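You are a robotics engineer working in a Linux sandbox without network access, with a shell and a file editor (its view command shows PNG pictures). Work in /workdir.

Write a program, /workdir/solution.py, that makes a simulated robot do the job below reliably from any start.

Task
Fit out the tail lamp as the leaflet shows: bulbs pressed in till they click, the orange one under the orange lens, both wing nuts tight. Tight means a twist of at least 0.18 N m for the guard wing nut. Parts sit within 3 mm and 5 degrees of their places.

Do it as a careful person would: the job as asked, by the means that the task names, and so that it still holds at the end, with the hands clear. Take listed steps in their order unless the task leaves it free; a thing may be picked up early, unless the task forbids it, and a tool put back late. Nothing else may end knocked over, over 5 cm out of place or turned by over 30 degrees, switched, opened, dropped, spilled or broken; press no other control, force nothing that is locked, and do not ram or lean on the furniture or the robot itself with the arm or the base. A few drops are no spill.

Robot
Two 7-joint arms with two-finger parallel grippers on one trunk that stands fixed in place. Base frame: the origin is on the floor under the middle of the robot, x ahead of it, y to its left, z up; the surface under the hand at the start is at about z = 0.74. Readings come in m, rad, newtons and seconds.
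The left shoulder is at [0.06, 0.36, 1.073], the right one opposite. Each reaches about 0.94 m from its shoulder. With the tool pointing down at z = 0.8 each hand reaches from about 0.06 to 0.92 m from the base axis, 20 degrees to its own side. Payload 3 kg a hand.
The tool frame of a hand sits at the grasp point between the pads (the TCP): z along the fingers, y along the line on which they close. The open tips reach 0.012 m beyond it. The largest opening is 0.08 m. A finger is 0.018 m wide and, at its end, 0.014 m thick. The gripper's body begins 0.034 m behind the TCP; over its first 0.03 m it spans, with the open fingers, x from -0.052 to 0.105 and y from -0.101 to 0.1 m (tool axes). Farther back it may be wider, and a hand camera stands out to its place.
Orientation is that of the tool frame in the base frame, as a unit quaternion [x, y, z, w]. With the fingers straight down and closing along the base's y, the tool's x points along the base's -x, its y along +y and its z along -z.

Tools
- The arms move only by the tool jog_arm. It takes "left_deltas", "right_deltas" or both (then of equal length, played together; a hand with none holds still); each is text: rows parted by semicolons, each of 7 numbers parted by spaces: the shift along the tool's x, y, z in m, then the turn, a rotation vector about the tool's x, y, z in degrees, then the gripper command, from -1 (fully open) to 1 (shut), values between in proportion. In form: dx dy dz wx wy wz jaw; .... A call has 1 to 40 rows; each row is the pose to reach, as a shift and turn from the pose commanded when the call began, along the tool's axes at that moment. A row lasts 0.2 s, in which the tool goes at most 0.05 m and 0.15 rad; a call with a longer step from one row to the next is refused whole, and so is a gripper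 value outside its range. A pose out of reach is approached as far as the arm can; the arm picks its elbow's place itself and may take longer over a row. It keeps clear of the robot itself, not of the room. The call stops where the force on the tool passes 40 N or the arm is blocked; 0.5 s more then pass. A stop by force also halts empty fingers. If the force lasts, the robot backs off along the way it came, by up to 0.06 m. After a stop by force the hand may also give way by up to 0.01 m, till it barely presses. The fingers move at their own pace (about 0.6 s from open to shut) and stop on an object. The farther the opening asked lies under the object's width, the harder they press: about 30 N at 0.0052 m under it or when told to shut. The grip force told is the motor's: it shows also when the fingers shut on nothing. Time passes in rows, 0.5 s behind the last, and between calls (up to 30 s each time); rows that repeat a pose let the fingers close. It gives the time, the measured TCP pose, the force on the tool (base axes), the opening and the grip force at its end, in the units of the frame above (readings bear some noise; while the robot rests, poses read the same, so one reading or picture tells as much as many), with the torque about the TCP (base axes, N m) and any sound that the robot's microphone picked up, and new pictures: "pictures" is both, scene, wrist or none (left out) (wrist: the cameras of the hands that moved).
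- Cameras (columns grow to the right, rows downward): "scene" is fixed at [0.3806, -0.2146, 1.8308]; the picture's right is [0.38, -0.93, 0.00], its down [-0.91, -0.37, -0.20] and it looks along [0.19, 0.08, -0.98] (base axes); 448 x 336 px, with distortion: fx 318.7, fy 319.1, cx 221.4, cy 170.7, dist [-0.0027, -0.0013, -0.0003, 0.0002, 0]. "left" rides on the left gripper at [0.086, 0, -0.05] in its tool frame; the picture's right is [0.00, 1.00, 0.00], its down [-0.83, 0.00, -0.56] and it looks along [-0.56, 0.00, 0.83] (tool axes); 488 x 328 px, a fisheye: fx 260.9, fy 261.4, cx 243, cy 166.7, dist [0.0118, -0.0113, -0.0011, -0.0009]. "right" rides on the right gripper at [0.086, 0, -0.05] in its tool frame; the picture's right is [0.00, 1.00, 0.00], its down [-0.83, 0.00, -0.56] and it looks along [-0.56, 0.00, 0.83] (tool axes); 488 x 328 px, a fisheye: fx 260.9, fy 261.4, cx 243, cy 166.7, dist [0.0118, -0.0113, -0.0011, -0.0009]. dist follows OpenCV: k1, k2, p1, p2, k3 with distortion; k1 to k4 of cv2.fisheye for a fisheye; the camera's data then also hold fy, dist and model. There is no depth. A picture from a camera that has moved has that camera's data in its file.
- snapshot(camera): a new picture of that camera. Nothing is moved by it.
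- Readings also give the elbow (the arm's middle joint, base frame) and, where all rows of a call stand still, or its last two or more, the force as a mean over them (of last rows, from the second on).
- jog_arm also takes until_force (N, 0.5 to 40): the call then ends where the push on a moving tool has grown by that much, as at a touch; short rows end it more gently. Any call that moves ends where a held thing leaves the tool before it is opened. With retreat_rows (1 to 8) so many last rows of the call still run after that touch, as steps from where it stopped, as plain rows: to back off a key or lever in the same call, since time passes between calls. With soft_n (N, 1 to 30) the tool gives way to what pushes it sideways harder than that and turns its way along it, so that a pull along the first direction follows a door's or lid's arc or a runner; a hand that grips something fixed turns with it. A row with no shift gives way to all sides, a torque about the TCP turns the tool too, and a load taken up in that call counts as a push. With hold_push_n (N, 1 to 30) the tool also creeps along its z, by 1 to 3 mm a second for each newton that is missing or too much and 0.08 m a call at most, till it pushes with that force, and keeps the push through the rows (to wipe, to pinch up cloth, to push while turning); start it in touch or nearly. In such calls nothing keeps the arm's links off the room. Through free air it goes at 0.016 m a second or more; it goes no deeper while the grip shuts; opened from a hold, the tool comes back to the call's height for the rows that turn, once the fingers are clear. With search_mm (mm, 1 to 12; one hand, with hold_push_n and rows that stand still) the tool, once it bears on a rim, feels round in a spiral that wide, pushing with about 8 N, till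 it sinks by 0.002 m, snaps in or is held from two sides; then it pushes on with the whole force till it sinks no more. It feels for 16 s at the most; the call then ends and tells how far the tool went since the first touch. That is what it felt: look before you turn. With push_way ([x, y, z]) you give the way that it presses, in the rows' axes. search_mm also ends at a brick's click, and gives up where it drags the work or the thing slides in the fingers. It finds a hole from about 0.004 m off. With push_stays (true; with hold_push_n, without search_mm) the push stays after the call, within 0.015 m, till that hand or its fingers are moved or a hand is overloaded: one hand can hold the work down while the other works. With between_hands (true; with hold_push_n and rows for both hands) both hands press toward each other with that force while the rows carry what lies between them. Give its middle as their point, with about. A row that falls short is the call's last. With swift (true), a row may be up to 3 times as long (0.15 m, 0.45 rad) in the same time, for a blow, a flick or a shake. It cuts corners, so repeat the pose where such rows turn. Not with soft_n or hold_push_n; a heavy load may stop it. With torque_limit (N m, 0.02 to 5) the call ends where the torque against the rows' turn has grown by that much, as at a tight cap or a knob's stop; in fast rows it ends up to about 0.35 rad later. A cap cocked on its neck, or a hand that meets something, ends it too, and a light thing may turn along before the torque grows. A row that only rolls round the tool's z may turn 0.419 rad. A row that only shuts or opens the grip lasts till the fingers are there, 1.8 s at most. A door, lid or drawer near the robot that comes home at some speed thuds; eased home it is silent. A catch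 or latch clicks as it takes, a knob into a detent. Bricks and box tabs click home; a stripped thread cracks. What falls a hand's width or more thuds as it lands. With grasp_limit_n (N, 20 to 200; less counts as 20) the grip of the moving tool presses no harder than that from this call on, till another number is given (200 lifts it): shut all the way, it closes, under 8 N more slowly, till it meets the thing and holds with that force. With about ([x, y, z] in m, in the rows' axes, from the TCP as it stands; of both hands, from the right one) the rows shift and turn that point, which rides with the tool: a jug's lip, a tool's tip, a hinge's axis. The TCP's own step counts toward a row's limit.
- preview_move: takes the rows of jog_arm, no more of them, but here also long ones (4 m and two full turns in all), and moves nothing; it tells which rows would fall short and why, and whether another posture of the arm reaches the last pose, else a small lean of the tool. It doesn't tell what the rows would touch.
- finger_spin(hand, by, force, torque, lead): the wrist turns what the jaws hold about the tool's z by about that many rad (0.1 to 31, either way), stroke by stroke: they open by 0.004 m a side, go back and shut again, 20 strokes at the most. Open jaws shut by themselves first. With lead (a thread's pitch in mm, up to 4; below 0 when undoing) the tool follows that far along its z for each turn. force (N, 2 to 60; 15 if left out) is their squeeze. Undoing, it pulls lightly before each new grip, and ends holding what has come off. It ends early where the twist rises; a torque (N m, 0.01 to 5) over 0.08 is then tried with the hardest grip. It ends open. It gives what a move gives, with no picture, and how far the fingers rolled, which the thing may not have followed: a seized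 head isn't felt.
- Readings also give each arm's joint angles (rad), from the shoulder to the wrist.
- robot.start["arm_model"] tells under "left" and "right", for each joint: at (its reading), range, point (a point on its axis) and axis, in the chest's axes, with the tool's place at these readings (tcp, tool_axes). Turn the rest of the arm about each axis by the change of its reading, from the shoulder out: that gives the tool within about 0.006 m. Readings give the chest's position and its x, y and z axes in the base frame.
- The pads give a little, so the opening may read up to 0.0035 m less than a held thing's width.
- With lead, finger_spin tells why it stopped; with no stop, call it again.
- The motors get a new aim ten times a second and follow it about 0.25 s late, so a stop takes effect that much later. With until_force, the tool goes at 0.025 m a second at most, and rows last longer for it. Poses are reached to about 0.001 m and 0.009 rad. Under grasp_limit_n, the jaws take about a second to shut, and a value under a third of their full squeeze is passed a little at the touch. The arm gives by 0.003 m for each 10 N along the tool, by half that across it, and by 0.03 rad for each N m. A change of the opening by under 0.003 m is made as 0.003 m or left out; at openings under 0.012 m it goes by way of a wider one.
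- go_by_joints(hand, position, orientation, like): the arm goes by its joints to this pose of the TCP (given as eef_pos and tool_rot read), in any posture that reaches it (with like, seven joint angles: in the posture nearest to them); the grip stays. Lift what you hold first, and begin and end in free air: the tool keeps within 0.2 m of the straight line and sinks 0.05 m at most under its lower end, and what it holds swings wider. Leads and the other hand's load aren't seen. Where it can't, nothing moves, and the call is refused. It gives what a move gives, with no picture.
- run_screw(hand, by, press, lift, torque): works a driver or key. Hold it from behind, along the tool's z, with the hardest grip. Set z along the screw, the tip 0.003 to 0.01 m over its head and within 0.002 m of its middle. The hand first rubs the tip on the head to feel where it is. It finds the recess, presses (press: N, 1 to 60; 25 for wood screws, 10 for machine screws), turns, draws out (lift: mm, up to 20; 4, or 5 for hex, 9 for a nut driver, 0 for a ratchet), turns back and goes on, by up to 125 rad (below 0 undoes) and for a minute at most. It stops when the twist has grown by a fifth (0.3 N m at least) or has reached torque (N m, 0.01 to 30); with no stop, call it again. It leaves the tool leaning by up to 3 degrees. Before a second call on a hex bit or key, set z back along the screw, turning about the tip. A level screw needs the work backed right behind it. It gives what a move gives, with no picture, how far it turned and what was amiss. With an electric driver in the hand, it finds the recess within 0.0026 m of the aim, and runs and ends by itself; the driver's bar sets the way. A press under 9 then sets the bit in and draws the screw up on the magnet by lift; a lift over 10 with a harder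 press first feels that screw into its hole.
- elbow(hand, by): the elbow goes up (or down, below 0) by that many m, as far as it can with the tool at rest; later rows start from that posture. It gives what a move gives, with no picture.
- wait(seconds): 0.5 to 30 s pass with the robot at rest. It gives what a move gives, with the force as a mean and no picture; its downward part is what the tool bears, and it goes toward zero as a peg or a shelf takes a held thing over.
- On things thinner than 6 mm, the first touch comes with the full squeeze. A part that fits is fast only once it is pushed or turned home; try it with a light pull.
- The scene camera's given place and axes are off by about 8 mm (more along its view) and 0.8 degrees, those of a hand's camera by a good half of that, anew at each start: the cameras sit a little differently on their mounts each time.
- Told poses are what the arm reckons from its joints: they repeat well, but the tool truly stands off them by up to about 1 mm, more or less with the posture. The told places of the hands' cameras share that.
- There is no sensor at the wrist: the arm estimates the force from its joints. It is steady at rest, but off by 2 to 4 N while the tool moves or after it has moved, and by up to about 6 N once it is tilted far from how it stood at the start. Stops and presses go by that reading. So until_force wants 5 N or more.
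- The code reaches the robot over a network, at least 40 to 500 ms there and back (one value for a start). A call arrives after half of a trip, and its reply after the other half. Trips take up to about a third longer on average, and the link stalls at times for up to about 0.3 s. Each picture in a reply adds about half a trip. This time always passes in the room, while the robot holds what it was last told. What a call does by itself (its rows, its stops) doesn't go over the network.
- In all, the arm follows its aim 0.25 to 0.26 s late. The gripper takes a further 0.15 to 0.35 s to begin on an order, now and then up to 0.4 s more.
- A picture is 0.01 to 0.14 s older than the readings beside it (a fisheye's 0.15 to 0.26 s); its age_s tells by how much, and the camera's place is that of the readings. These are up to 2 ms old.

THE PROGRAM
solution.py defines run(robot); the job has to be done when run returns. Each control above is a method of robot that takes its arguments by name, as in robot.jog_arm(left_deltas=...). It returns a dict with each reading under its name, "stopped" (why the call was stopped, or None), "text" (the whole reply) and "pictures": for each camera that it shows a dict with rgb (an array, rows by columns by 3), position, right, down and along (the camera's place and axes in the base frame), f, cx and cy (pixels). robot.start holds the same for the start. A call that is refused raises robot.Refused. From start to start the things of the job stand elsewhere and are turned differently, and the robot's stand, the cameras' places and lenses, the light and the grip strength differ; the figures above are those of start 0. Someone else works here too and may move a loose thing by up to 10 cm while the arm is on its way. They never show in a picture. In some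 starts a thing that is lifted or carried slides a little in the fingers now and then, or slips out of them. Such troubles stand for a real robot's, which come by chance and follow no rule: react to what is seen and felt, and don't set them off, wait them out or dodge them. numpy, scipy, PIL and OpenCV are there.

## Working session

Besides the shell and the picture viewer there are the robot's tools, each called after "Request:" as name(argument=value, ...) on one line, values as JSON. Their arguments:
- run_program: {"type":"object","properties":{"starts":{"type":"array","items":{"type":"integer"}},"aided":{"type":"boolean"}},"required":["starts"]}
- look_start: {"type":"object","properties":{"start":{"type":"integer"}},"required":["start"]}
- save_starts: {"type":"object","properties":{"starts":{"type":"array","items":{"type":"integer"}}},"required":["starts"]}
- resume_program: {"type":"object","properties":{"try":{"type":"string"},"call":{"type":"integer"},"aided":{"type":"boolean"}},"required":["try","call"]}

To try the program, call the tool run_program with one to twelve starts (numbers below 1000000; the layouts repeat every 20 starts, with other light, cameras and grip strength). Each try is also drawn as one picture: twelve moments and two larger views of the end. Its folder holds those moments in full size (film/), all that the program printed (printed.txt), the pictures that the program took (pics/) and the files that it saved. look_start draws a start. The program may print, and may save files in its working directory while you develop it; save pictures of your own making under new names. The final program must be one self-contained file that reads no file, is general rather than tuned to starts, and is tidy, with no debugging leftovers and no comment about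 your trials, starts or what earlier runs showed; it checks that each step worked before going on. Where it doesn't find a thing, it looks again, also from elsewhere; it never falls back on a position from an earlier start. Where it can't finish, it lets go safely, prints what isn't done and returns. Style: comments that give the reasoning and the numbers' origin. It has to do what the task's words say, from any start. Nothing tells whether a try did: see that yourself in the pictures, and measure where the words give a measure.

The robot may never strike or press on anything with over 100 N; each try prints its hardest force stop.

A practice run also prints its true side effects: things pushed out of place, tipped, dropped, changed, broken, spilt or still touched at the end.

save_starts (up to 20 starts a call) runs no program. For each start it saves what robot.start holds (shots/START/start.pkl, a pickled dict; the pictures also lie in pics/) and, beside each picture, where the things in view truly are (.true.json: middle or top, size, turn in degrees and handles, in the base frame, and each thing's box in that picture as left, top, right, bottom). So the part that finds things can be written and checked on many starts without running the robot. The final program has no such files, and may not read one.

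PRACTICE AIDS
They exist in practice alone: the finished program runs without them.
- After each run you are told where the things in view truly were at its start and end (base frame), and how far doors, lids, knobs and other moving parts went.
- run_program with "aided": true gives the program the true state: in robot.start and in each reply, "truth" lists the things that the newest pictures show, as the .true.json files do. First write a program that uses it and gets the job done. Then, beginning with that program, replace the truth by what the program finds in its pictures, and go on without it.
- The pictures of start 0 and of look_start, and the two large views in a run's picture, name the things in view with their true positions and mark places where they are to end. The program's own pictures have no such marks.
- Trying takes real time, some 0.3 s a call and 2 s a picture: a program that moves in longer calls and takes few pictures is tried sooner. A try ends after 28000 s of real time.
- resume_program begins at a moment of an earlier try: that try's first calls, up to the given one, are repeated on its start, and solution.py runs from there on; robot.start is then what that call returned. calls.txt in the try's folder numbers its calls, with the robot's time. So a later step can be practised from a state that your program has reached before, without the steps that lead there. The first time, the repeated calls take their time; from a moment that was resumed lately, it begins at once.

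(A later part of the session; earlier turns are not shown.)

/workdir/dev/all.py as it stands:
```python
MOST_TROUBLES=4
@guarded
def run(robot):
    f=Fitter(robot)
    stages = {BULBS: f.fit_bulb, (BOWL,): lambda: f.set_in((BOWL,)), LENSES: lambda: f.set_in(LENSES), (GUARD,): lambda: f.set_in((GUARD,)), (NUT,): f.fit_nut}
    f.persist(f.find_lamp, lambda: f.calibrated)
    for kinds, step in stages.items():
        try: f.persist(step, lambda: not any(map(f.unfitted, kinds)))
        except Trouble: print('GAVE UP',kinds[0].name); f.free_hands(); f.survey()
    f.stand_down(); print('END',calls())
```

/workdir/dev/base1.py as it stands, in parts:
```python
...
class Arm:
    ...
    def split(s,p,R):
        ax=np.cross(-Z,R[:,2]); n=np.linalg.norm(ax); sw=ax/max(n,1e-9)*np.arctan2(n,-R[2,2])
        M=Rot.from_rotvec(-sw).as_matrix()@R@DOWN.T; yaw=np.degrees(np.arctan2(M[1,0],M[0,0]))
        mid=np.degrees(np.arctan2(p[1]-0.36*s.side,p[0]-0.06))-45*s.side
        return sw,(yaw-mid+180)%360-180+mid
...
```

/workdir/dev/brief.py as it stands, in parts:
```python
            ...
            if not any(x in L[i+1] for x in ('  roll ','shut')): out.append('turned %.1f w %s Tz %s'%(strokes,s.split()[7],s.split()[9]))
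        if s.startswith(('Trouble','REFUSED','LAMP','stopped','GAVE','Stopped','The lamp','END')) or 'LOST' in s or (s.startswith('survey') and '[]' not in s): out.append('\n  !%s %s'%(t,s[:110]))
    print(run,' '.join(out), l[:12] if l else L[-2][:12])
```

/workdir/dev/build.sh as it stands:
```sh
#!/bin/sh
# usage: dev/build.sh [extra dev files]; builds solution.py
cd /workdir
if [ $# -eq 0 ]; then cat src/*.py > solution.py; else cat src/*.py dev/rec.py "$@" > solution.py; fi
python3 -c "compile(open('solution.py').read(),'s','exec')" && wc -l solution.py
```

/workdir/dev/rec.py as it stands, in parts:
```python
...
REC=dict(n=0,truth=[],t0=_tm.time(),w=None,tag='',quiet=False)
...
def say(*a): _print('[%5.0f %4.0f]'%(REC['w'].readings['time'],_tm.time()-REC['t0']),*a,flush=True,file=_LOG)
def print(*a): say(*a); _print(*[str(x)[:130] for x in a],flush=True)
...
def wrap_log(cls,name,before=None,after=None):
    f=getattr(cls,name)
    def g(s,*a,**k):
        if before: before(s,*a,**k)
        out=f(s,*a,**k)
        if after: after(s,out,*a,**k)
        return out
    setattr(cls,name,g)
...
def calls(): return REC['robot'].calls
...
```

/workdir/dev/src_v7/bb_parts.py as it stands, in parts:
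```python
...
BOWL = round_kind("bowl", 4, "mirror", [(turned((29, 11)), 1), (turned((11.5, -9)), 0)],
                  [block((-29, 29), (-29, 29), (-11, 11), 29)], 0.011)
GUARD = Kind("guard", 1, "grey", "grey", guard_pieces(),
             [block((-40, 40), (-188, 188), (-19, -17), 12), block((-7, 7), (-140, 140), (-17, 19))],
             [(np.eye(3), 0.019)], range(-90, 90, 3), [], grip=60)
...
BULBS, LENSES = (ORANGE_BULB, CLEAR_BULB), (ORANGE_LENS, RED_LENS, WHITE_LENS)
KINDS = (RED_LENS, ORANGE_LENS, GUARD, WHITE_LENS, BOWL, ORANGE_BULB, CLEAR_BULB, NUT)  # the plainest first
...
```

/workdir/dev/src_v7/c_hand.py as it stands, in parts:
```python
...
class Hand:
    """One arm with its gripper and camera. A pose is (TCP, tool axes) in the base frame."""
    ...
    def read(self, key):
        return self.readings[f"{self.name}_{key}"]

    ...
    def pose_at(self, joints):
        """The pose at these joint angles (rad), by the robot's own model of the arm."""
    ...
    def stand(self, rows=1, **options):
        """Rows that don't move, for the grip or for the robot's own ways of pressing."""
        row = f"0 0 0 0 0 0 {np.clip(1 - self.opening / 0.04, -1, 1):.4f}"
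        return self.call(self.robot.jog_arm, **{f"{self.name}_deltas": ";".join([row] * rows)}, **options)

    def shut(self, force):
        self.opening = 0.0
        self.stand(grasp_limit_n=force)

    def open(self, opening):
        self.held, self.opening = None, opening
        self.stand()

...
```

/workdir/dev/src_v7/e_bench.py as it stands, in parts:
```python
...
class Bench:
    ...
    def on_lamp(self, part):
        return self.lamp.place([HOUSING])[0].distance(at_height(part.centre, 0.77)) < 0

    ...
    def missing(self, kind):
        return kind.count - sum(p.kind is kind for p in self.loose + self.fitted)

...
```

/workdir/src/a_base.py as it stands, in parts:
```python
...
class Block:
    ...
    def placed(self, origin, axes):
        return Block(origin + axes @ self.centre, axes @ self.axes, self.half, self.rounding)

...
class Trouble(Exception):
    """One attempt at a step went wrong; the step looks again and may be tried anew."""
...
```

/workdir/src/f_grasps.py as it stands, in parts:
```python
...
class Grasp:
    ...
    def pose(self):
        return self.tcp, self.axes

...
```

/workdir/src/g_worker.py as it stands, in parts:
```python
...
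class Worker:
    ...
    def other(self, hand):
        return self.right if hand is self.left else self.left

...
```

View /workdir/runs/032_start30/film.png

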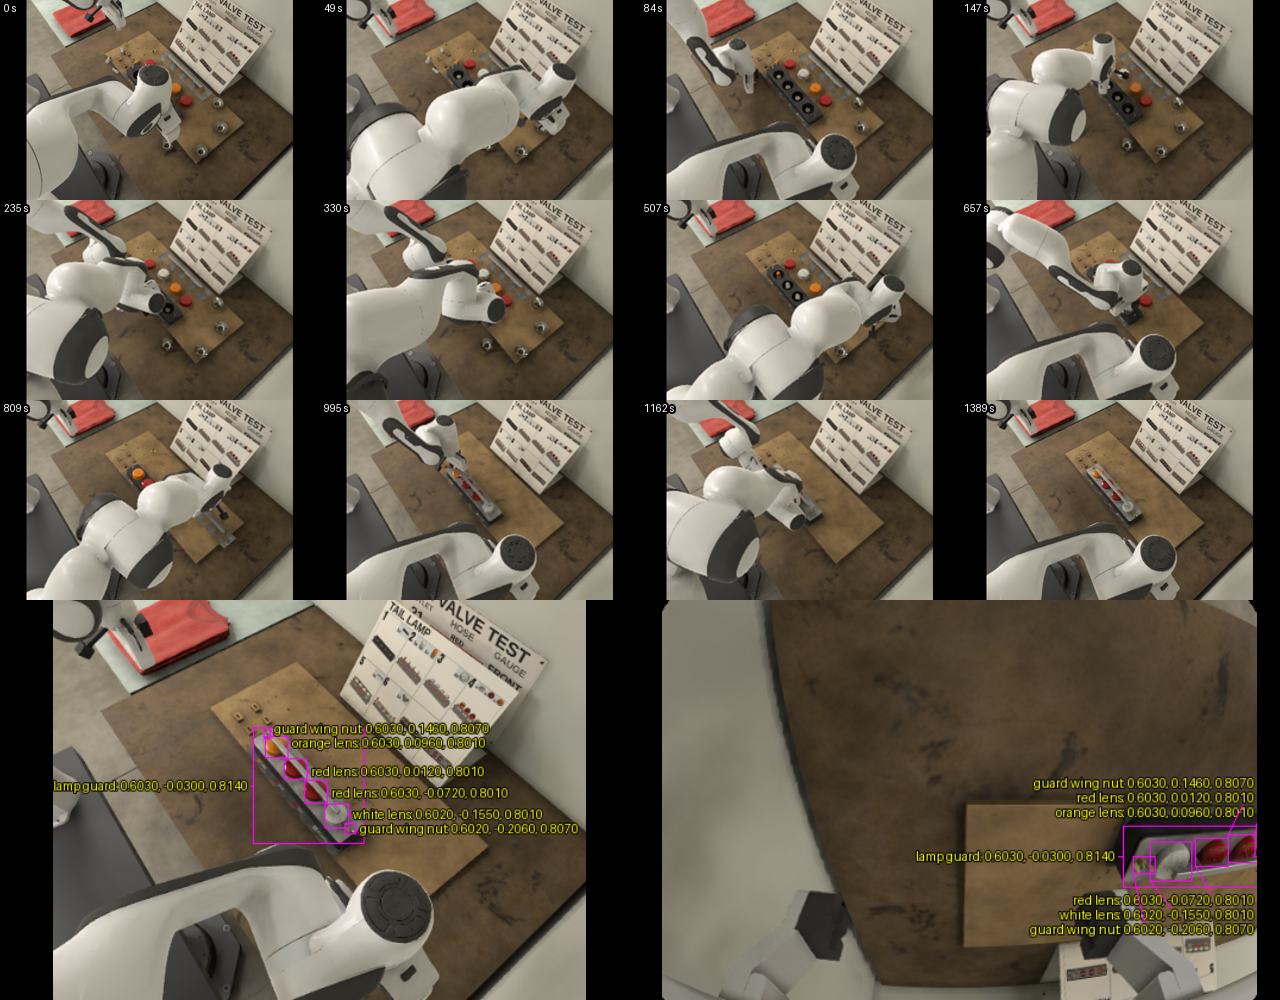

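```bash
cd /workdir && cat > t33.py <<'E'
import glob,numpy as np
np.set_printoptions(precision=2,suppress=True,linewidth=200)
S=[]
for f in sorted(glob.glob('runs/03[12]_*/log.txt')):
    cur=None
    for l in open(f):
        s=l[13:].split()
        if 'turn_nut_down' in l: cur=[]; S.append((f,cur))
        if s and s[0]=='roll' and float(s[1])<30: cur.append((float(s[7])*1000,float(s[9])))
A=np.array([c[-16:] for f,c in S])
print('w ',A[:,:,0].mean(0)); print('Tz',A[:,:,1].mean(0)); print('sd',A[:,:,1].std(0))
base=A[:,:9,1].mean(1); print('net last',np.sort(A[:,-1,1]-base)); print('net last2',np.sort(A[:,-2:,1].mean(1)-base))
E
python3 t33.py; grep -B7 -A3 "passed its limit" runs/032_start30/log.txt | cut -c1-220
```

```text
w  [ 5.33  5.33  5.33  5.32  5.32  5.33  5.47  5.49  5.48  5.49  5.49  5.48  5.63  5.98  7.23 11.13]
Tz [0.11 0.13 0.14 0.12 0.14 0.15 0.2  0.2  0.21 0.25 0.2  0.23 0.33 0.39 0.43 0.53]
sd [0.1  0.15 0.16 0.13 0.13 0.12 0.14 0.11 0.15 0.14 0.15 0.17 0.14 0.14 0.17 0.16]
net last [0.16 0.2  0.23 0.23 0.24 0.3  0.33 0.33 0.34 0.35 0.36 0.36 0.38 0.39 0.4  0.4  0.41 0.43 0.44 0.45 0.46 0.52 0.56 0.65]
net last2 [0.13 0.15 0.24 0.25 0.25 0.26 0.27 0.27 0.28 0.28 0.29 0.3  0.3  0.31 0.32 0.32 0.33 0.36 0.37 0.43 0.47 0.5  0.52 0.52]
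[  544  726]     hold moved [0. 0. 0.] 0.0 deg bowl at [0.6025 0.0113 0.8351] tilt 0 m0.87 | err [-0.5  0.3  0.1] true tilt 0 yaw 32.0
[  552  735]     lowered right over 0.3 xy err [-0.1 -0.5] at [0.6027 0.0124 0.8041]
[  554  742] == set_in bowl call 353
[  563  749]   inspect right ['bowl at [ 0.8293 -0.2741  0.763 ] tilt 0 m0.82 | err [0.3 0.9 0. ] true tilt 0 yaw -19.0']
[  563  750]   pick right bowl call 358 tcp [ 0.8293 -0.2741  0.772 ] lean 0 open 70 w 57 cost 0.0 feel 0
[  575  761]     shut right 0.0573 25.3 z 0.7722 F [-0.8, -0.2, -0.4]
[  581  770]     hold moved [0. 0. 0.] 0.0 deg bowl at [ 0.6024 -0.0721  0.8354] tilt 0 m0.82 | err [ 0.4 -0.1  0.4] true tilt 0 yaw -9.0
[  584  778]    stopped: stopped in row 6 (right hand): the force on the tool passed its limit at 40 N (the readings are from after the stop); the commanded pose is now the me call 374
[  587  778]     lowered right over 0.7 xy err [0.4 0.5] at [ 0.6029 -0.0712  0.8042]
[  589  787] == set_in bowl call 377
[  598  795]   inspect right ['bowl at [ 0.4928 -0.2855  0.751 ] tilt 0 m0.86 | err [-0.2  0.5  0. ] true tilt 0 yaw 47.0']
```

```bash
cd /workdir && grep -E "^(37[0-7]) " runs/032_start30/joints.txt | cut -c1-520; sed -n 370,377p runs/032_start30/calls.txt; grep -n -B6 -A12 "no longer" runs/032_start37/log.txt | cut -c1-200 | head -30;  grep -n -B2 -A8 "LOST" runs/032_start37/log.txt | cut -c1-200
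```

```text
371 582 r 2 [ 0.603 -0.072  0.849] j [ 28.  29.   1. 113.   0.  38. -27.] el [ 0.26 -0.25  1.31] []
372 583 r 99 [ 0.603 -0.072  0.849] j [ 28.  29.   1. 113.   0.  38. -27.] el [ 0.26 -0.25  1.31] []
373 584 r 4 [ 0.603 -0.071  0.82 ] j [ 28.  33.   0. 113.  -1.  34. -26.] el [ 0.27 -0.25  1.3 ] []
374 587 r 6 [ 0.603 -0.071  0.805] j [ 28.  35.   0. 112.  -1.  34. -26.] el [ 0.28 -0.24  1.29] []
375 588 r 1 [ 0.603 -0.071  0.805] j [ 28.  35.   0. 112.  -1.  34. -26.] el [ 0.28 -0.24  1.29] []
376 589 r 3 [ 0.603 -0.071  0.845] j [ 28.  30.   0. 113.  -1.  38. -26.] el [ 0.26 -0.25  1.31] []
370 580.9 s snapshot
371 582.3 s jog_arm
372 583.1 s go_by_joints
373 584.4 s jog_arm
374 586.6 s jog_arm
375 587.8 s jog_arm
376 589.0 s jog_arm
377 589.2 s snapshot
13-[  131  143]     peck short 0.4 [-0.2 -0. ] F [-1.1, -1.1, -0.1]
14-[  135  168]    heard snap call 80
15-[  137  172]     pressed [0.653  0.0124 0.8037] F [-4.2, -1.2, 0.2]
16-[  140  178] == fit_bulb  call 83
17-[  150  186]   inspect left ['clear bulb at [0.6673 0.2725 0.762 ] tilt 90 m0.93 | err [ 0.3  0.5 -0. ] true tilt 90 yaw -45.0', 'clear bulb at [0.6669 0.3163 0.7665] tilt 109 m0.75 | err [-0.1  0.
18-[  150  187]   pick left clear bulb call 88 tcp [0.6705 0.3239 0.7675] lean 0 open 28 w 19 cost 5.0 feel 0
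19:[  160  194] Trouble: the clear bulb is no longer where it was seen.
20-[  160  194] RECOVER call 94
21-[  188  217] survey missing [] call 113
22-[  188  217] == fit_bulb  call 113
23-[  200  227]   inspect left ['clear bulb at [0.6672 0.2726 0.762 ] tilt 90 m0.84 | err [ 0.2  0.6 -0. ] true tilt 90 yaw -45.0', 'clear bulb at [0.6685 0.3153 0.762 ] tilt 90 m0.83 | err [ 1.5 -0.7
24-[  200  228]   pick left clear bulb call 118 tcp [0.6714 0.3238 0.766 ] lean 0 open 28 w 19 cost 5.0 feel 0
25-[  211  237]     shut left 0.0187 23.8 z 0.7658 F [0.0, 2.2, 0.0]
26-[  212  240]   lay_down left clear bulb lean False call 124
27-[  222  251]     lowered left over 0.1 xy err [0.2 0.2] at [0.5245 0.2997 0.7538]
28-[  231  261]   inspect left ['clear bulb at [0.5278 0.2905 0.75  ] tilt 90 m0.89 | err [ 0.8 -0.5 -0. ] true tilt 90 yaw 1.0']
29-[  231  261]   pick left clear bulb call 137 tcp [0.5278 0.2845 0.754 ] lean 0 open 28 w 19 cost 0.0 feel 0
30-[  246  271]     shut left 0.019 24.7 z 0.7538 F [0.2, 1.3, 0.0]
31-[  247  272]   hand_over call 147
104-[  712  887]     lowered left over 0.6 xy err [ 0.9 -0.2] at [ 0.653  -0.1556  0.808 ]
105-[  715  904] == set_in orange lens call 437
106:[  728  914]   inspect right LOST red lens at [ 0.7639 -0.178   0.7675] tilt 0 m0.85 | err [-8.1 93.   0.5] true tilt 0 yaw -90.0
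107-[  733  920]   inspect right ['red lens at [ 0.7723 -0.2703  0.7675] tilt 0 m0.80 | err [0.3 0.7 0.5] true tilt 0 yaw -90.0']
108-[  733  920]   pick right red lens call 447 tcp [ 0.7723 -0.2703  0.7755] lean 0 open 70 w 56 cost 0.0 feel 0
109-[  748  936]     shut right 0.0564 25.0 z 0.7755 F [-1.4, -2.5, 2.7]
110-[  755  947]     hold moved [0. 0. 0.] 0.0 deg red lens at [0.6528 0.0137 0.8416] tilt 0 m0.80 | err [-0.2  0.7 -0.4] true tilt 0 yaw -88.0
111-[  761  959]     lowered right over 0.5 xy err [0.2 0.4] at [0.6539 0.0124 0.809 ]
112-[  764  967] == set_in orange lens call 468
113-[  775  977]   inspect left ['red lens at [0.7659 0.1199 0.7675] tilt 0 m0.84 | err [ 0.9 -0.1  0.5] true tilt 0 yaw -90.0']
114-[  775  977]   pick left red lens call 474 tcp [0.7659 0.1199 0.7755] lean 0 open 70 w 56 cost 0.0 feel 0
```

```bash
cd /workdir && cat > dev/fault.py <<'E'
# dev only: the program itself opens its fingers once per kind, somewhere on the way, to practise recovery
_rng=np.random.default_rng(); _due={}
def _group(k): return 'bulb' if k in BULBS else 'lens' if k in LENSES else k.name
_plan={'bulb':[int(_rng.integers(2,14)),int(_rng.integers(20,45))],'bowl':[int(_rng.integers(1,9))],'lens':[int(_rng.integers(1,9))],'guard':[int(_rng.integers(1,4))],'wing nut':[int(_rng.integers(1,10))]}
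def _maybe(h):
    if not h.held or REC.get('busy'): return
    o=REC['w'].other(h)
    if o.held: return
    g=_group(h.held.kind); _due[g]=_due.get(g,0)+1
    if _due[g] in _plan[g]:
        REC['busy']=1; part=h.held.placed(h.tcp,h.axes); h.open(min(0.08,h.width+0.014)); h.stand(3); h.shut(25); REC['busy']=0
        say('DROP',part.kind.name,h.name,'at',part.centre,'lamp',(part.centre-REC['w'].bench.lamp.middle)[:2].round(3),'w',h.width,'call',calls())
        raise Trouble(f'the {part.kind.name} was dropped')
_sw=Hand.swing_to
def _swing(s,pose,joints,halvings=2):
    if s.held and halvings==2 and np.linalg.norm(pose[0]-s.tcp)>0.08 and _due.get(_group(s.held.kind),0)+1 in _plan[_group(s.held.kind)]:
        mid=s.read('joint angles')+(joints-s.read('joint angles'))*_rng.uniform(0.25,0.8); _sw(s,s.pose_at(mid),mid,1)
    if halvings==2: _maybe(s)
    return _sw(s,pose,joints,halvings)
Hand.swing_to=_swing
_hi=Hand.home_in
def _home(s,pose): _hi(s,pose); _maybe(s)
Hand.home_in=_home
def _truth(s,o):
    miss=[k for k in KINDS if s.bench.missing(k)]
    say('   loose',[(p.kind.name,p.centre.round(3).tolist(),round(p.tilt)) for p in s.bench.loose if s.bench.on_lamp(p) or (p.kind in (BOWL,GUARD,*LENSES) and p.tilt>5)])
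wrap_log(Worker,'survey',after=_truth)
E
sed -i 's/MOST_TROUBLES=4/MOST_TROUBLES=5/' dev/all.py; sed -i "s/'GAVE','Stopped'/'GAVE','DROP','Stopped'/" dev/brief.py; dev/build.sh dev/fault.py dev/all.py
```

```text
1899 solution.py
```

Request:
run_program(starts=[21,22,23,26,38,40], aided=true)

```text
start 21: the program ran to its end; ended at 2271 s after 1450 calls; force stops 2, the hardest at 47 N; side effects: none; picture: runs/033_start21/film.png
truly, at the start (base frame, m): lamp guard middle [0.82, -0.08, 0.771], turned -90.0 degrees; reflector bowl middle [0.525, -0.333, 0.758], turned -89.0 degrees; orange lens middle [0.715, -0.13, 0.767], turned -90.0 degrees; reflector bowl middle [0.642, -0.485, 0.762], turned 27.0 degrees; red lens middle [0.734, 0.056, 0.767], turned 180.0 degrees; reflector bowl middle [0.667, -0.349, 0.763], turned -4.0 degrees; red lens middle [0.715, -0.23, 0.767], turned -90.0 degrees; reflector bowl middle [0.81, -0.333, 0.763], turned 92.0 degrees; white lens middle [0.715, -0.03, 0.767], turned -90.0 degrees; orange bulb middle [0.64, 0.259, 0.762], turned -99.0 degrees; clear bulb middle [0.497, 0.256, 0.75], turned -5.0 degrees; clear bulb middle [0.491, 0.144, 0.75], turned 15.0 degrees; clear bulb middle [0.561, 0.211, 0.762], turned 102.0 degrees; guard wing nut middle [0.701, 0.201, 0.759], turned 14.0 degrees; guard wing nut middle [0.812, 0.195, 0.759], turned -90.0 degrees; tail lamp housing middle [0.599, -0.074, 0.782], turned -90.0 degrees
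truly, at the end (base frame, m): lamp guard middle [0.451, -0.056, 0.758], turned -87.0 degrees; orange lens middle [0.713, -0.027, 0.767], turned -84.0 degrees; reflector bowl middle [0.592, -0.116, 0.773], turned 80.0 degrees; red lens middle [0.587, -0.033, 0.801], turned -174.0 degrees; red lens middle [0.715, -0.229, 0.767], turned -90.0 degrees; reflector bowl middle [0.58, 0.052, 0.796], turned 118.0 degrees; white lens middle [0.599, -0.2, 0.801], turned -94.0 degrees; orange bulb middle [0.583, 0.035, 0.782], turned -83.0 degrees; clear bulb middle [0.593, -0.116, 0.787], turned 95.0 degrees; guard wing nut middle [0.653, 0.045, 0.758], turned 48.0 degrees; guard wing nut middle [0.577, 0.102, 0.807], turned -85.0 degrees
Trouble: the clear bulb is no longer where it was seen.
Trouble: the orange bulb was dropped.
Trouble: the orange bulb slipped out of the left hand.
Trouble: no orange bulb lies as it is needed.
Trouble: no orange bulb lies as it is needed.
GAVE UP orange bulb
Trouble: the bowl was dropped.
Trouble: the red lens was dropped.
Trouble: the red lens is not seen in its seat.
Trouble: the red lens slipped out of the left hand.
Trouble: the orange lens stays 19 mm over its seat.
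Trouble: the left hand did not get where it was sent (stopped in row 2 (left hand): the force on the tool passed its limit at 42 N
GAVE UP orange lens
Trouble: the guard was dropped.
Trouble: no guard lies as it is needed.
Trouble: no guard lies as it is needed.
Trouble: no guard lies as it is needed.
Trouble: no guard lies as it is needed.
GAVE UP guard
Trouble: the hands met before the wing nut could be handed over.
Trouble: the wing nut was dropped.
Trouble: no wing nut lies as it is needed.
Trouble: the wing nut is no longer where it was seen.
Trouble: the fingers met something 6 mm over the wing nut.
GAVE UP wing nut
END 1448

start 22: the program ran to its end; ended at 1661 s after 946 calls; force stops 2, the hardest at 49 N; side effects: none; picture: runs/033_start22/film.png
truly, at the start (base frame, m): lamp guard middle [0.77, 0.02, 0.771], turned -90.0 degrees; reflector bowl middle [0.478, -0.295, 0.758], turned -82.0 degrees; orange lens middle [0.665, -0.03, 0.767], turned -90.0 degrees; reflector bowl middle [0.558, -0.388, 0.761], turned 36.0 degrees; red lens middle [0.672, 0.198, 0.767], turned -6.0 degrees; reflector bowl middle [0.666, -0.258, 0.763], turned 179.0 degrees; red lens middle [0.677, -0.132, 0.767], turned -90.0 degrees; reflector bowl middle [0.715, -0.37, 0.763], turned 41.0 degrees; white lens middle [0.665, 0.07, 0.767], turned -90.0 degrees; orange bulb middle [0.461, 0.359, 0.75], turned 98.0 degrees; clear bulb middle [0.583, 0.369, 0.762], turned -66.0 degrees; clear bulb middle [0.474, 0.167, 0.75], turned 151.0 degrees; clear bulb middle [0.441, 0.295, 0.75], turned -98.0 degrees; guard wing nut middle [0.654, 0.41, 0.759], turned -30.0 degrees; guard wing nut middle [0.715, 0.374, 0.759], turned 171.0 degrees; tail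 lamp housing middle [0.549, 0.026, 0.782], turned -90.0 degrees
truly, at the end (base frame, m): lamp guard middle [0.549, 0.022, 0.814], turned -88.0 degrees; orange lens middle [0.545, 0.147, 0.801], turned -87.0 degrees; red lens middle [0.547, 0.064, 0.801], turned -6.0 degrees; red lens middle [0.55, -0.021, 0.801], turned -90.0 degrees; white lens middle [0.552, -0.104, 0.801], turned -74.0 degrees; clear bulb middle [0.39, 0.116, 0.75], turned 31.0 degrees; clear bulb middle [0.424, 0.067, 0.75], turned -109.0 degrees; guard wing nut middle [0.544, 0.197, 0.813], turned 71.0 degrees; guard wing nut middle [0.679, 0.18, 0.761], turned 149.0 degrees
Trouble: the clear bulb was dropped.
Trouble: the bulb met something 27 mm over its socket.
Trouble: the orange bulb could not be brought to lie well.
Trouble: the clear bulb is no longer where it was seen.
Trouble: the clear bulb was dropped.
GAVE UP orange bulb
Trouble: the bowl was dropped.
Trouble: the red lens was dropped.
Trouble: the guard was dropped.
Trouble: the wing nut was dropped.
Trouble: the wing nut did not go onto its stud.
Trouble: the wing nut slipped out of the left hand.
Trouble: the wing nut slipped out of the left hand.
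Trouble: the wing nut slipped out of the left hand.
GAVE UP wing nut
END 946

start 23: the program ran to its end; ended at 1998 s after 1014 calls; force stops 0; side effects: lamp guard is still touched; picture: runs/033_start23/film.png
truly, at the start (base frame, m): lamp guard middle [0.77, -0.03, 0.771], turned -90.0 degrees; reflector bowl middle [0.545, -0.28, 0.763], turned -90.0 degrees; orange lens middle [0.665, -0.08, 0.767], turned -90.0 degrees; reflector bowl middle [0.514, -0.362, 0.763], turned 28.0 degrees; red lens middle [0.658, 0.142, 0.767], turned -19.0 degrees; reflector bowl middle [0.668, -0.263, 0.763], turned -159.0 degrees; red lens middle [0.665, -0.18, 0.767], turned -90.0 degrees; reflector bowl middle [0.725, -0.354, 0.763], turned -141.0 degrees; white lens middle [0.665, 0.02, 0.767], turned -90.0 degrees; orange bulb middle [0.466, 0.219, 0.75], turned -162.0 degrees; clear bulb middle [0.449, 0.075, 0.75], turned -50.0 degrees; clear bulb middle [0.587, 0.337, 0.762], turned -95.0 degrees; clear bulb middle [0.461, 0.312, 0.75], turned 148.0 degrees; guard wing nut middle [0.644, 0.355, 0.759], turned 163.0 degrees; guard wing nut middle [0.708, 0.283, 0.759], turned 44.0 degrees; tail lamp housing middle [0.549, -0.024, 0.782], turned -90.0 degrees
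truly, at the end (base frame, m): lamp guard middle [0.552, -0.031, 0.907], turned -90.0 degrees; reflector bowl middle [0.437, -0.19, 0.751], turned -113.0 degrees; orange lens middle [0.436, 0.104, 0.794], turned -52.0 degrees; reflector bowl middle [0.678, -0.27, 0.763], turned -147.0 degrees; red lens middle [0.462, 0.024, 0.8], turned -146.0 degrees; reflector bowl middle [0.341, 0.116, 0.751], turned -84.0 degrees; white lens middle [0.514, -0.137, 0.803], turned -49.0 degrees; clear bulb middle [0.417, -0.071, 0.75], turned 32.0 degrees; clear bulb middle [0.376, 0.045, 0.75], turned -63.0 degrees; guard wing nut middle [0.641, 0.356, 0.759], turned 163.0 degrees; guard wing nut middle [0.706, 0.282, 0.759], turned 44.0 degrees; tail lamp housing middle [0.472, -0.013, 0.779], turned -72.0 degrees; tail lamp job board middle [0.655, -0.03, 0.751], turned -90.0 degrees; tail lamp leaflet middle [0.935, -0.03, 0.873], turned -90.0 degrees
Trouble: the clear bulb was dropped.
Trouble: the bulb met something 16 mm over its socket.
Trouble: the bulb met something 14 mm over its socket.
Trouble: the bulb met something 15 mm over its socket.
Trouble: the bulb met something 16 mm over its socket.
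GAVE UP orange bulb
Trouble: the bowl was dropped.
Trouble: the bowl stays 5 mm over its seat.
Trouble: the bowl stays 11 mm over its seat.
Trouble: the bowl stays 3 mm over its seat.
Trouble: the bowl stays 5 mm over its seat.
GAVE UP bowl
Trouble: the red lens was dropped.
Trouble: the red lens stays 3 mm over its seat.
Trouble: the guard was dropped.
Trouble: the guard slipped out of the left hand.
Trouble: the guard stays 4 mm over its seat.
Trouble: there is no free spot for the guard.
Trouble: there is no free spot for the guard.
GAVE UP guard
CRASH Trouble('there is no free spot for the guard') ['run', 'free_hands', 'lay_down']

start 26: the program ran to its end; ended at 2121 s after 1323 calls; force stops 4, the hardest at 72 N; side effects: none; picture: runs/033_start26/film.png
truly, at the start (base frame, m): lamp guard middle [0.82, 0.02, 0.771], turned -90.0 degrees; reflector bowl middle [0.564, -0.237, 0.763], turned -5.0 degrees; orange lens middle [0.715, -0.03, 0.767], turned -90.0 degrees; reflector bowl middle [0.57, -0.342, 0.763], turned 167.0 degrees; red lens middle [0.715, 0.17, 0.767], turned -90.0 degrees; reflector bowl middle [0.784, -0.292, 0.763], turned -42.0 degrees; red lens middle [0.715, -0.13, 0.767], turned -90.0 degrees; reflector bowl middle [0.67, -0.308, 0.763], turned 35.0 degrees; white lens middle [0.715, 0.07, 0.767], turned -90.0 degrees; orange bulb middle [0.493, 0.348, 0.75], turned 116.0 degrees; clear bulb middle [0.619, 0.292, 0.762], turned 129.0 degrees; clear bulb middle [0.503, 0.199, 0.75], turned -7.0 degrees; clear bulb middle [0.587, 0.385, 0.762], turned -159.0 degrees; guard wing nut middle [0.69, 0.279, 0.759], turned -11.0 degrees; guard wing nut middle [0.69, 0.366, 0.759], turned 87.0 degrees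; tail lamp housing middle [0.599, 0.025, 0.782], turned -90.0 degrees
truly, at the end (base frame, m): lamp guard middle [0.602, 0.02, 0.814], turned 90.0 degrees; reflector bowl middle [0.602, 0.147, 0.773], turned -7.0 degrees; orange lens middle [0.716, -0.03, 0.767], turned -90.0 degrees; reflector bowl middle [0.602, 0.062, 0.773], turned 177.0 degrees; red lens middle [0.715, 0.17, 0.767], turned -90.0 degrees; red lens middle [0.685, -0.084, 0.772], turned -79.0 degrees; reflector bowl middle [0.602, -0.022, 0.773], turned 46.0 degrees; white lens middle [0.602, -0.106, 0.801], turned -90.0 degrees; orange bulb middle [0.602, 0.146, 0.787], turned 90.0 degrees; clear bulb middle [0.602, -0.022, 0.787], turned 88.0 degrees; clear bulb middle [0.602, 0.062, 0.787], turned 90.0 degrees; clear bulb middle [0.462, -0.002, 0.75], turned -154.0 degrees; guard wing nut middle [0.602, 0.196, 0.807], turned 19.0 degrees; guard wing nut middle [0.602, -0.156, 0.807], turned -163.0 degrees
Trouble: the clear bulb was dropped.
Trouble: the right hand did not get where it was sent (stopped in row 2 (right hand): the force on the tool passed its limit at 72
Trouble: the clear bulb was dropped.
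Trouble: the orange bulb could not be brought to lie well.
Trouble: the bulb met something 26 mm over its socket.
GAVE UP orange bulb
Trouble: the bowl was dropped.
Trouble: the red lens slipped out of the right hand.
Trouble: the red lens stays 7 mm over its seat.
Trouble: the red lens was dropped.
Trouble: the orange lens is no longer where it was seen.
Trouble: the orange lens is no longer where it was seen.
GAVE UP orange lens
Trouble: the guard was dropped.
Trouble: the wing nut was dropped.
END 1319

start 38: the program ran to its end; ended at 3206 s after 1606 calls; force stops 6, the hardest at 134 N; side effects: none; picture: runs/033_start38/film.png
truly, at the start (base frame, m): lamp guard middle [0.77, -0.03, 0.771], turned -90.0 degrees; reflector bowl middle [0.545, -0.28, 0.763], turned -90.0 degrees; orange lens middle [0.665, -0.08, 0.767], turned -90.0 degrees; reflector bowl middle [0.542, -0.408, 0.763], turned 79.0 degrees; red lens middle [0.665, 0.12, 0.767], turned -90.0 degrees; reflector bowl middle [0.661, -0.293, 0.763], turned 171.0 degrees; red lens middle [0.665, -0.18, 0.767], turned -90.0 degrees; reflector bowl middle [0.715, -0.413, 0.763], turned 24.0 degrees; white lens middle [0.665, 0.02, 0.767], turned -90.0 degrees; orange bulb middle [0.46, -0.014, 0.75], turned -173.0 degrees; clear bulb middle [0.499, 0.282, 0.762], turned 119.0 degrees; clear bulb middle [0.527, 0.249, 0.762], turned 113.0 degrees; clear bulb middle [0.568, 0.332, 0.762], turned -171.0 degrees; guard wing nut middle [0.729, 0.261, 0.759], turned 51.0 degrees; guard wing nut middle [0.775, 0.208, 0.759], turned -56.0 degrees; tail lamp housing middle [0.549, -0.024, 0.782], turned -90.0 degrees
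truly, at the end (base frame, m): lamp guard middle [0.422, -0.027, 0.774], turned -84.0 degrees; reflector bowl middle [0.414, -0.035, 0.751], turned -118.0 degrees; orange lens middle [0.554, 0.097, 0.801], turned -115.0 degrees; reflector bowl middle [0.403, 0.089, 0.753], turned -166.0 degrees; red lens middle [0.555, 0.013, 0.801], turned -157.0 degrees; reflector bowl middle [0.679, -0.268, 0.763], turned 175.0 degrees; red lens middle [0.554, -0.071, 0.801], turned -131.0 degrees; white lens middle [0.554, -0.154, 0.801], turned -82.0 degrees; clear bulb middle [0.529, 0.249, 0.762], turned 113.0 degrees; guard wing nut middle [0.554, -0.205, 0.807], turned 88.0 degrees; guard wing nut middle [0.554, 0.147, 0.807], turned -88.0 degrees; folded red t-shirt middle [0.573, 0.743, 0.769], turned -89.0 degrees
Trouble: the clear bulb was dropped.
Trouble: the clear bulb was dropped.
Trouble: the clear bulb is no longer where it was seen.
Trouble: the bulb's blade can't be made out.
Trouble: the clear bulb did not click home.
GAVE UP orange bulb
Trouble: the bowl stays 21 mm over its seat.
Trouble: the bowl was dropped.
Trouble: the bowl stays 21 mm over its seat.
Trouble: the bowl stays 21 mm over its seat.
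Trouble: the bowl stays 19 mm over its seat.
GAVE UP bowl
Trouble: the red lens was dropped.
Trouble: the guard was dropped.
Trouble: no guard lies as it is needed.
Trouble: no guard lies as it is needed.
Trouble: no guard lies as it is needed.
Trouble: no guard lies as it is needed.
GAVE UP guard
Trouble: the left hand did not get where it was sent (stopped in row 5 (left hand): the force on the tool passed its limit at 134 
Trouble: the wing nut was dropped.
Trouble: the left hand did not get where it was sent (stopped in row 5 (left hand): the force on the tool passed its limit at 68 N
END 1603

start 40: the program ran to its end; ended at 2526 s after 1384 calls; force stops 0; side effects: none; picture: runs/033_start40/film.png
truly, at the start (base frame, m): lamp guard middle [0.82, -0.03, 0.771], turned -90.0 degrees; reflector bowl middle [0.64, -0.378, 0.763], turned 157.0 degrees; orange lens middle [0.703, -0.076, 0.767], turned -7.0 degrees; reflector bowl middle [0.543, -0.421, 0.761], turned -39.0 degrees; red lens middle [0.703, 0.155, 0.767], turned 168.0 degrees; reflector bowl middle [0.759, -0.262, 0.763], turned 90.0 degrees; red lens middle [0.715, -0.18, 0.767], turned -90.0 degrees; reflector bowl middle [0.764, -0.407, 0.763], turned 115.0 degrees; white lens middle [0.715, 0.02, 0.767], turned -90.0 degrees; orange bulb middle [0.624, 0.402, 0.75], turned 88.0 degrees; clear bulb middle [0.496, 0.086, 0.75], turned -85.0 degrees; clear bulb middle [0.557, 0.239, 0.762], turned -154.0 degrees; clear bulb middle [0.519, 0.232, 0.75], turned 114.0 degrees; guard wing nut middle [0.686, 0.269, 0.759], turned 113.0 degrees; guard wing nut middle [0.732, 0.249, 0.759], turned 8.0 degrees; tail lamp housing middle [0.599, -0.024, 0.782], turned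 -90.0 degrees
truly, at the end (base frame, m): lamp guard middle [0.604, -0.029, 0.814], turned -90.0 degrees; orange lens middle [0.604, 0.096, 0.801], turned -46.0 degrees; red lens middle [0.604, 0.013, 0.801], turned 164.0 degrees; red lens middle [0.604, -0.071, 0.801], turned -107.0 degrees; white lens middle [0.603, -0.155, 0.801], turned -98.0 degrees; guard wing nut middle [0.604, 0.147, 0.807], turned 43.0 degrees; guard wing nut middle [0.604, -0.205, 0.807], turned 98.0 degrees
Trouble: the orange bulb was dropped.
Trouble: the clear bulb was dropped.
Trouble: the bulb's blade can't be made out.
Trouble: the bowl was dropped.
Trouble: the red lens was dropped.
Trouble: the guard was dropped.
Trouble: the wing nut was dropped.
Trouble: the wing nut slipped out of the right hand.
END 1383
```

```bash
cd /workdir && for r in 21 22 23; do echo "== $r"; grep -E "DROP|Trouble|GAVE|survey missing \[\(|loose \[\(|LAMP|LOST|stopped:" runs/033_start$r/log.txt | sed 's/np.float64//g' | cut -c2-6,13-190 | awk '/GAVE/{n++} {print} n==1{exit}'; done
```

```text
== 21
   55    loose [('orange lens', [0.712, -0.127, 0.775], 15), ('bowl', [0.643, -0.485, 0.761], 23), ('bowl', [0.524, -0.332, 0.759], 13)]
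  154 Trouble: the clear bulb is no longer where it was seen.
  176    loose [('orange lens', [0.712, -0.127, 0.774], 15), ('bowl', [0.643, -0.485, 0.762], 24), ('bowl', [0.526, -0.332, 0.759], 14)]
  273 DROP orange bulb right at [0.6026 0.0472 0.8007] lamp [-0.001  0.127] w 0.0 call 173
  273 Trouble: the orange bulb was dropped.
  295    loose [('bowl', [0.643, -0.486, 0.762], 24), ('bowl', [0.526, -0.332, 0.758], 15), ('orange bulb', [0.601, 0.034, 0.79], 53)]
  303   inspect left LOST orange bulb at [0.6015 0.034  0.7901] tilt 53 m0.77 | err [-1.5  2.   1.1] true tilt 47 yaw 91.0
  484    loose [('bowl', [0.644, -0.487, 0.761], 22), ('bowl', [0.526, -0.333, 0.759], 14), ('orange bulb', [0.601, 0.033, 0.792], 53)]
  492   inspect left LOST orange bulb at [0.6012 0.0327 0.7918] tilt 53 m0.77 | err [-1.8  0.7  2.8] true tilt 47 yaw 90.0
  508    loose [('bowl', [0.644, -0.487, 0.761], 23), ('bowl', [0.526, -0.333, 0.759], 15), ('orange bulb', [0.601, 0.032, 0.793], 52)]
  529    stopped: stopped in row 3 (left hand): the held thing left the tool; the commanded pose is now the measured one call 341
  530 Trouble: the orange bulb slipped out of the left hand.
  552 survey missing [('orange bulb', 1)] call 359
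  552    loose [('orange lens', [0.714, -0.128, 0.773], 11), ('white lens', [0.715, -0.029, 0.772], 8), ('bowl', [0.642, -0.485, 0.761], 22), ('bowl', [0.524, -0.332, 0.758], 13)]
  570 survey missing [('orange bulb', 1)] call 374
  570    loose [('orange lens', [0.714, -0.127, 0.772], 10), ('bowl', [0.642, -0.485, 0.762], 23), ('bowl', [0.525, -0.332, 0.759], 13)]
  570 Trouble: no orange bulb lies as it is needed.
  595 survey missing [('orange bulb', 1)] call 391
  595    loose [('orange lens', [0.711, -0.126, 0.776], 19), ('white lens', [0.712, -0.031, 0.775], 17), ('bowl', [0.643, -0.485, 0.762], 24), ('bowl', [0.526, -0.332, 0.759], 13)]
  612 survey missing [('orange bulb', 1)] call 406
  612    loose [('bowl', [0.643, -0.485, 0.761], 22), ('bowl', [0.524, -0.332, 0.759], 14)]
  612 Trouble: no orange bulb lies as it is needed.
  612 GAVE UP orange bulb
== 22
   61    loose [('orange lens', [0.661, -0.026, 0.775], 16), ('bowl', [0.558, -0.387, 0.761], 21), ('bowl', [0.477, -0.294, 0.759], 14)]
  168 DROP clear bulb right at [0.5532 0.0602 0.8008] lamp [-0.    0.04] w 0.0192 call 93
  168 Trouble: the clear bulb was dropped.
  194    loose [('orange lens', [0.661, -0.027, 0.775], 16), ('bowl', [0.559, -0.387, 0.761], 22), ('bowl', [0.477, -0.295, 0.759], 14), ('clear bulb', [0.543, 0.065, 0.809], 122)]
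  203   inspect left LOST clear bulb at [0.5432 0.0647 0.8086] tilt 122 m0.64 | err [-9.8  2.7 20.6] true tilt 0 yaw 90.0
  275    stopped: stopped in row 2 (right hand): the force on the tool passed its limit at 49 N (the readings are from after the stop); the commanded pose is now the me call 152
  279    stopped: stopped in row 2 (right hand): the force on the tool passed its limit at 47 N (the readings are from after the stop); the commanded pose is now the me call 155
  281 Trouble: the bulb met something 27 mm over its socket.
  313    loose [('bowl', [0.558, -0.387, 0.761], 22), ('bowl', [0.477, -0.294, 0.758], 16), ('clear bulb', [0.554, 0.063, 0.791], 0)]
  322   inspect left LOST clear bulb at [0.5537 0.0629 0.7907] tilt 0 m0.78 | err [0.7 0.9 2.7] true tilt 0 yaw 90.0
  337   inspect left LOST clear bulb at [0.5463 0.0668 0.8062] tilt 64 m0.61 | err [-6.7  4.8 18.2] true tilt 0 yaw 90.0
  350   inspect left LOST clear bulb at [0.5529 0.0629 0.7914] tilt 7 m0.76 | err [-0.1  0.9  3.4] true tilt 0 yaw 90.0
  365   inspect left LOST clear bulb at [0.5465 0.0663 0.8054] tilt 66 m0.63 | err [-6.5  4.3 17.4] true tilt 0 yaw 90.0
  378   inspect left LOST clear bulb at [0.5469 0.0661 0.8045] tilt 67 m0.61 | err [-6.1  4.1 16.5] true tilt 0 yaw 90.0
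  392   inspect left LOST clear bulb at [0.5464 0.0662 0.8052] tilt 67 m0.61 | err [-6.6  4.2 17.2] true tilt 0 yaw 90.0
  406   inspect left LOST clear bulb at [0.5464 0.0665 0.8052] tilt 66 m0.63 | err [-6.6  4.5 17.2] true tilt 0 yaw 90.0
  419   inspect left LOST clear bulb at [0.546  0.0666 0.8057] tilt 66 m0.62 | err [-7.   4.6 17.7] true tilt 0 yaw 90.0
  425 Trouble: the orange bulb could not be brought to lie well.
  448    loose [('orange lens', [0.664, -0.027, 0.773], 11), ('bowl', [0.559, -0.387, 0.761], 21), ('bowl', [0.477, -0.294, 0.759], 15), ('clear bulb', [0.545, 0.063, 0.811], 134)]
  466 Trouble: the clear bulb is no longer where it was seen.
  493    loose [('orange lens', [0.661, -0.026, 0.776], 18), ('bowl', [0.559, -0.388, 0.761], 21), ('bowl', [0.477, -0.294, 0.758], 14), ('clear bulb', [0.554, 0.067, 0.794], 155)]
  505   inspect left LOST clear bulb at [0.5542 0.067  0.7936] tilt 155 m0.61 | err [1.2 5.  5.6] true tilt 0 yaw 90.0
  519   inspect left LOST clear bulb at [0.5476 0.068  0.8027] tilt 81 m0.59 | err [-5.4  6.  14.7] true tilt 0 yaw 90.0
  649 DROP clear bulb left at [0.4236 0.0602 0.7703] lamp [-0.13  0.04] w 0.0 call 371
  649 Trouble: the clear bulb was dropped.
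  649 GAVE UP orange bulb
== 23
   64    loose [('orange lens', [0.661, -0.076, 0.775], 18)]
  151 DROP clear bulb right at [0.5483 0.0126 0.8159] lamp [-0.005  0.042] w 0.0 call 83
  151 Trouble: the clear bulb was dropped.
  178    loose [('orange lens', [0.66, -0.076, 0.776], 19), ('clear bulb', [0.557, 0.018, 0.794], 43)]
  186   inspect left LOST clear bulb at [0.5568 0.0175 0.7937] tilt 43 m0.53 | err [-0.2 -3.5  4.7] true tilt 62 yaw 144.0
  193   inspect left LOST clear bulb at [0.5193 0.129  0.8006] tilt 90 m0.51 | err [70.3 54.  50.6] true tilt 90 yaw -50.0
  266 Trouble: the bulb met something 16 mm over its socket.
  304 survey missing [('clear bulb', 1)] call 171
  319   inspect left LOST clear bulb at [0.5475 0.0345 0.7983] tilt 59 m0.76 | err [-13.5  14.5   9.3] true tilt 62 yaw 151.0
  386 Trouble: the bulb met something 14 mm over its socket.
  422 survey missing [('clear bulb', 1)] call 236
  422    loose [('orange lens', [0.662, -0.076, 0.774], 15), ('white lens', [0.664, 0.02, 0.772], 11)]
  628 Trouble: the bulb met something 15 mm over its socket.
  661    loose [('orange lens', [0.661, -0.076, 0.776], 18), ('white lens', [0.662, 0.02, 0.773], 13), ('clear bulb', [0.562, 0.022, 0.797], 113)]
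  670   inspect left LOST clear bulb at [0.5617 0.0223 0.7967] tilt 113 m0.66 | err [0.7 2.3 7.7] true tilt 61 yaw 152.0
  677   inspect left LOST clear bulb at [0.5202 0.1254 0.8008] tilt 90 m0.52 | err [-40.8 105.4  11.8] true tilt 61 yaw 152.0
  784 Trouble: the bulb met something 16 mm over its socket.
  784 GAVE UP orange bulb
```

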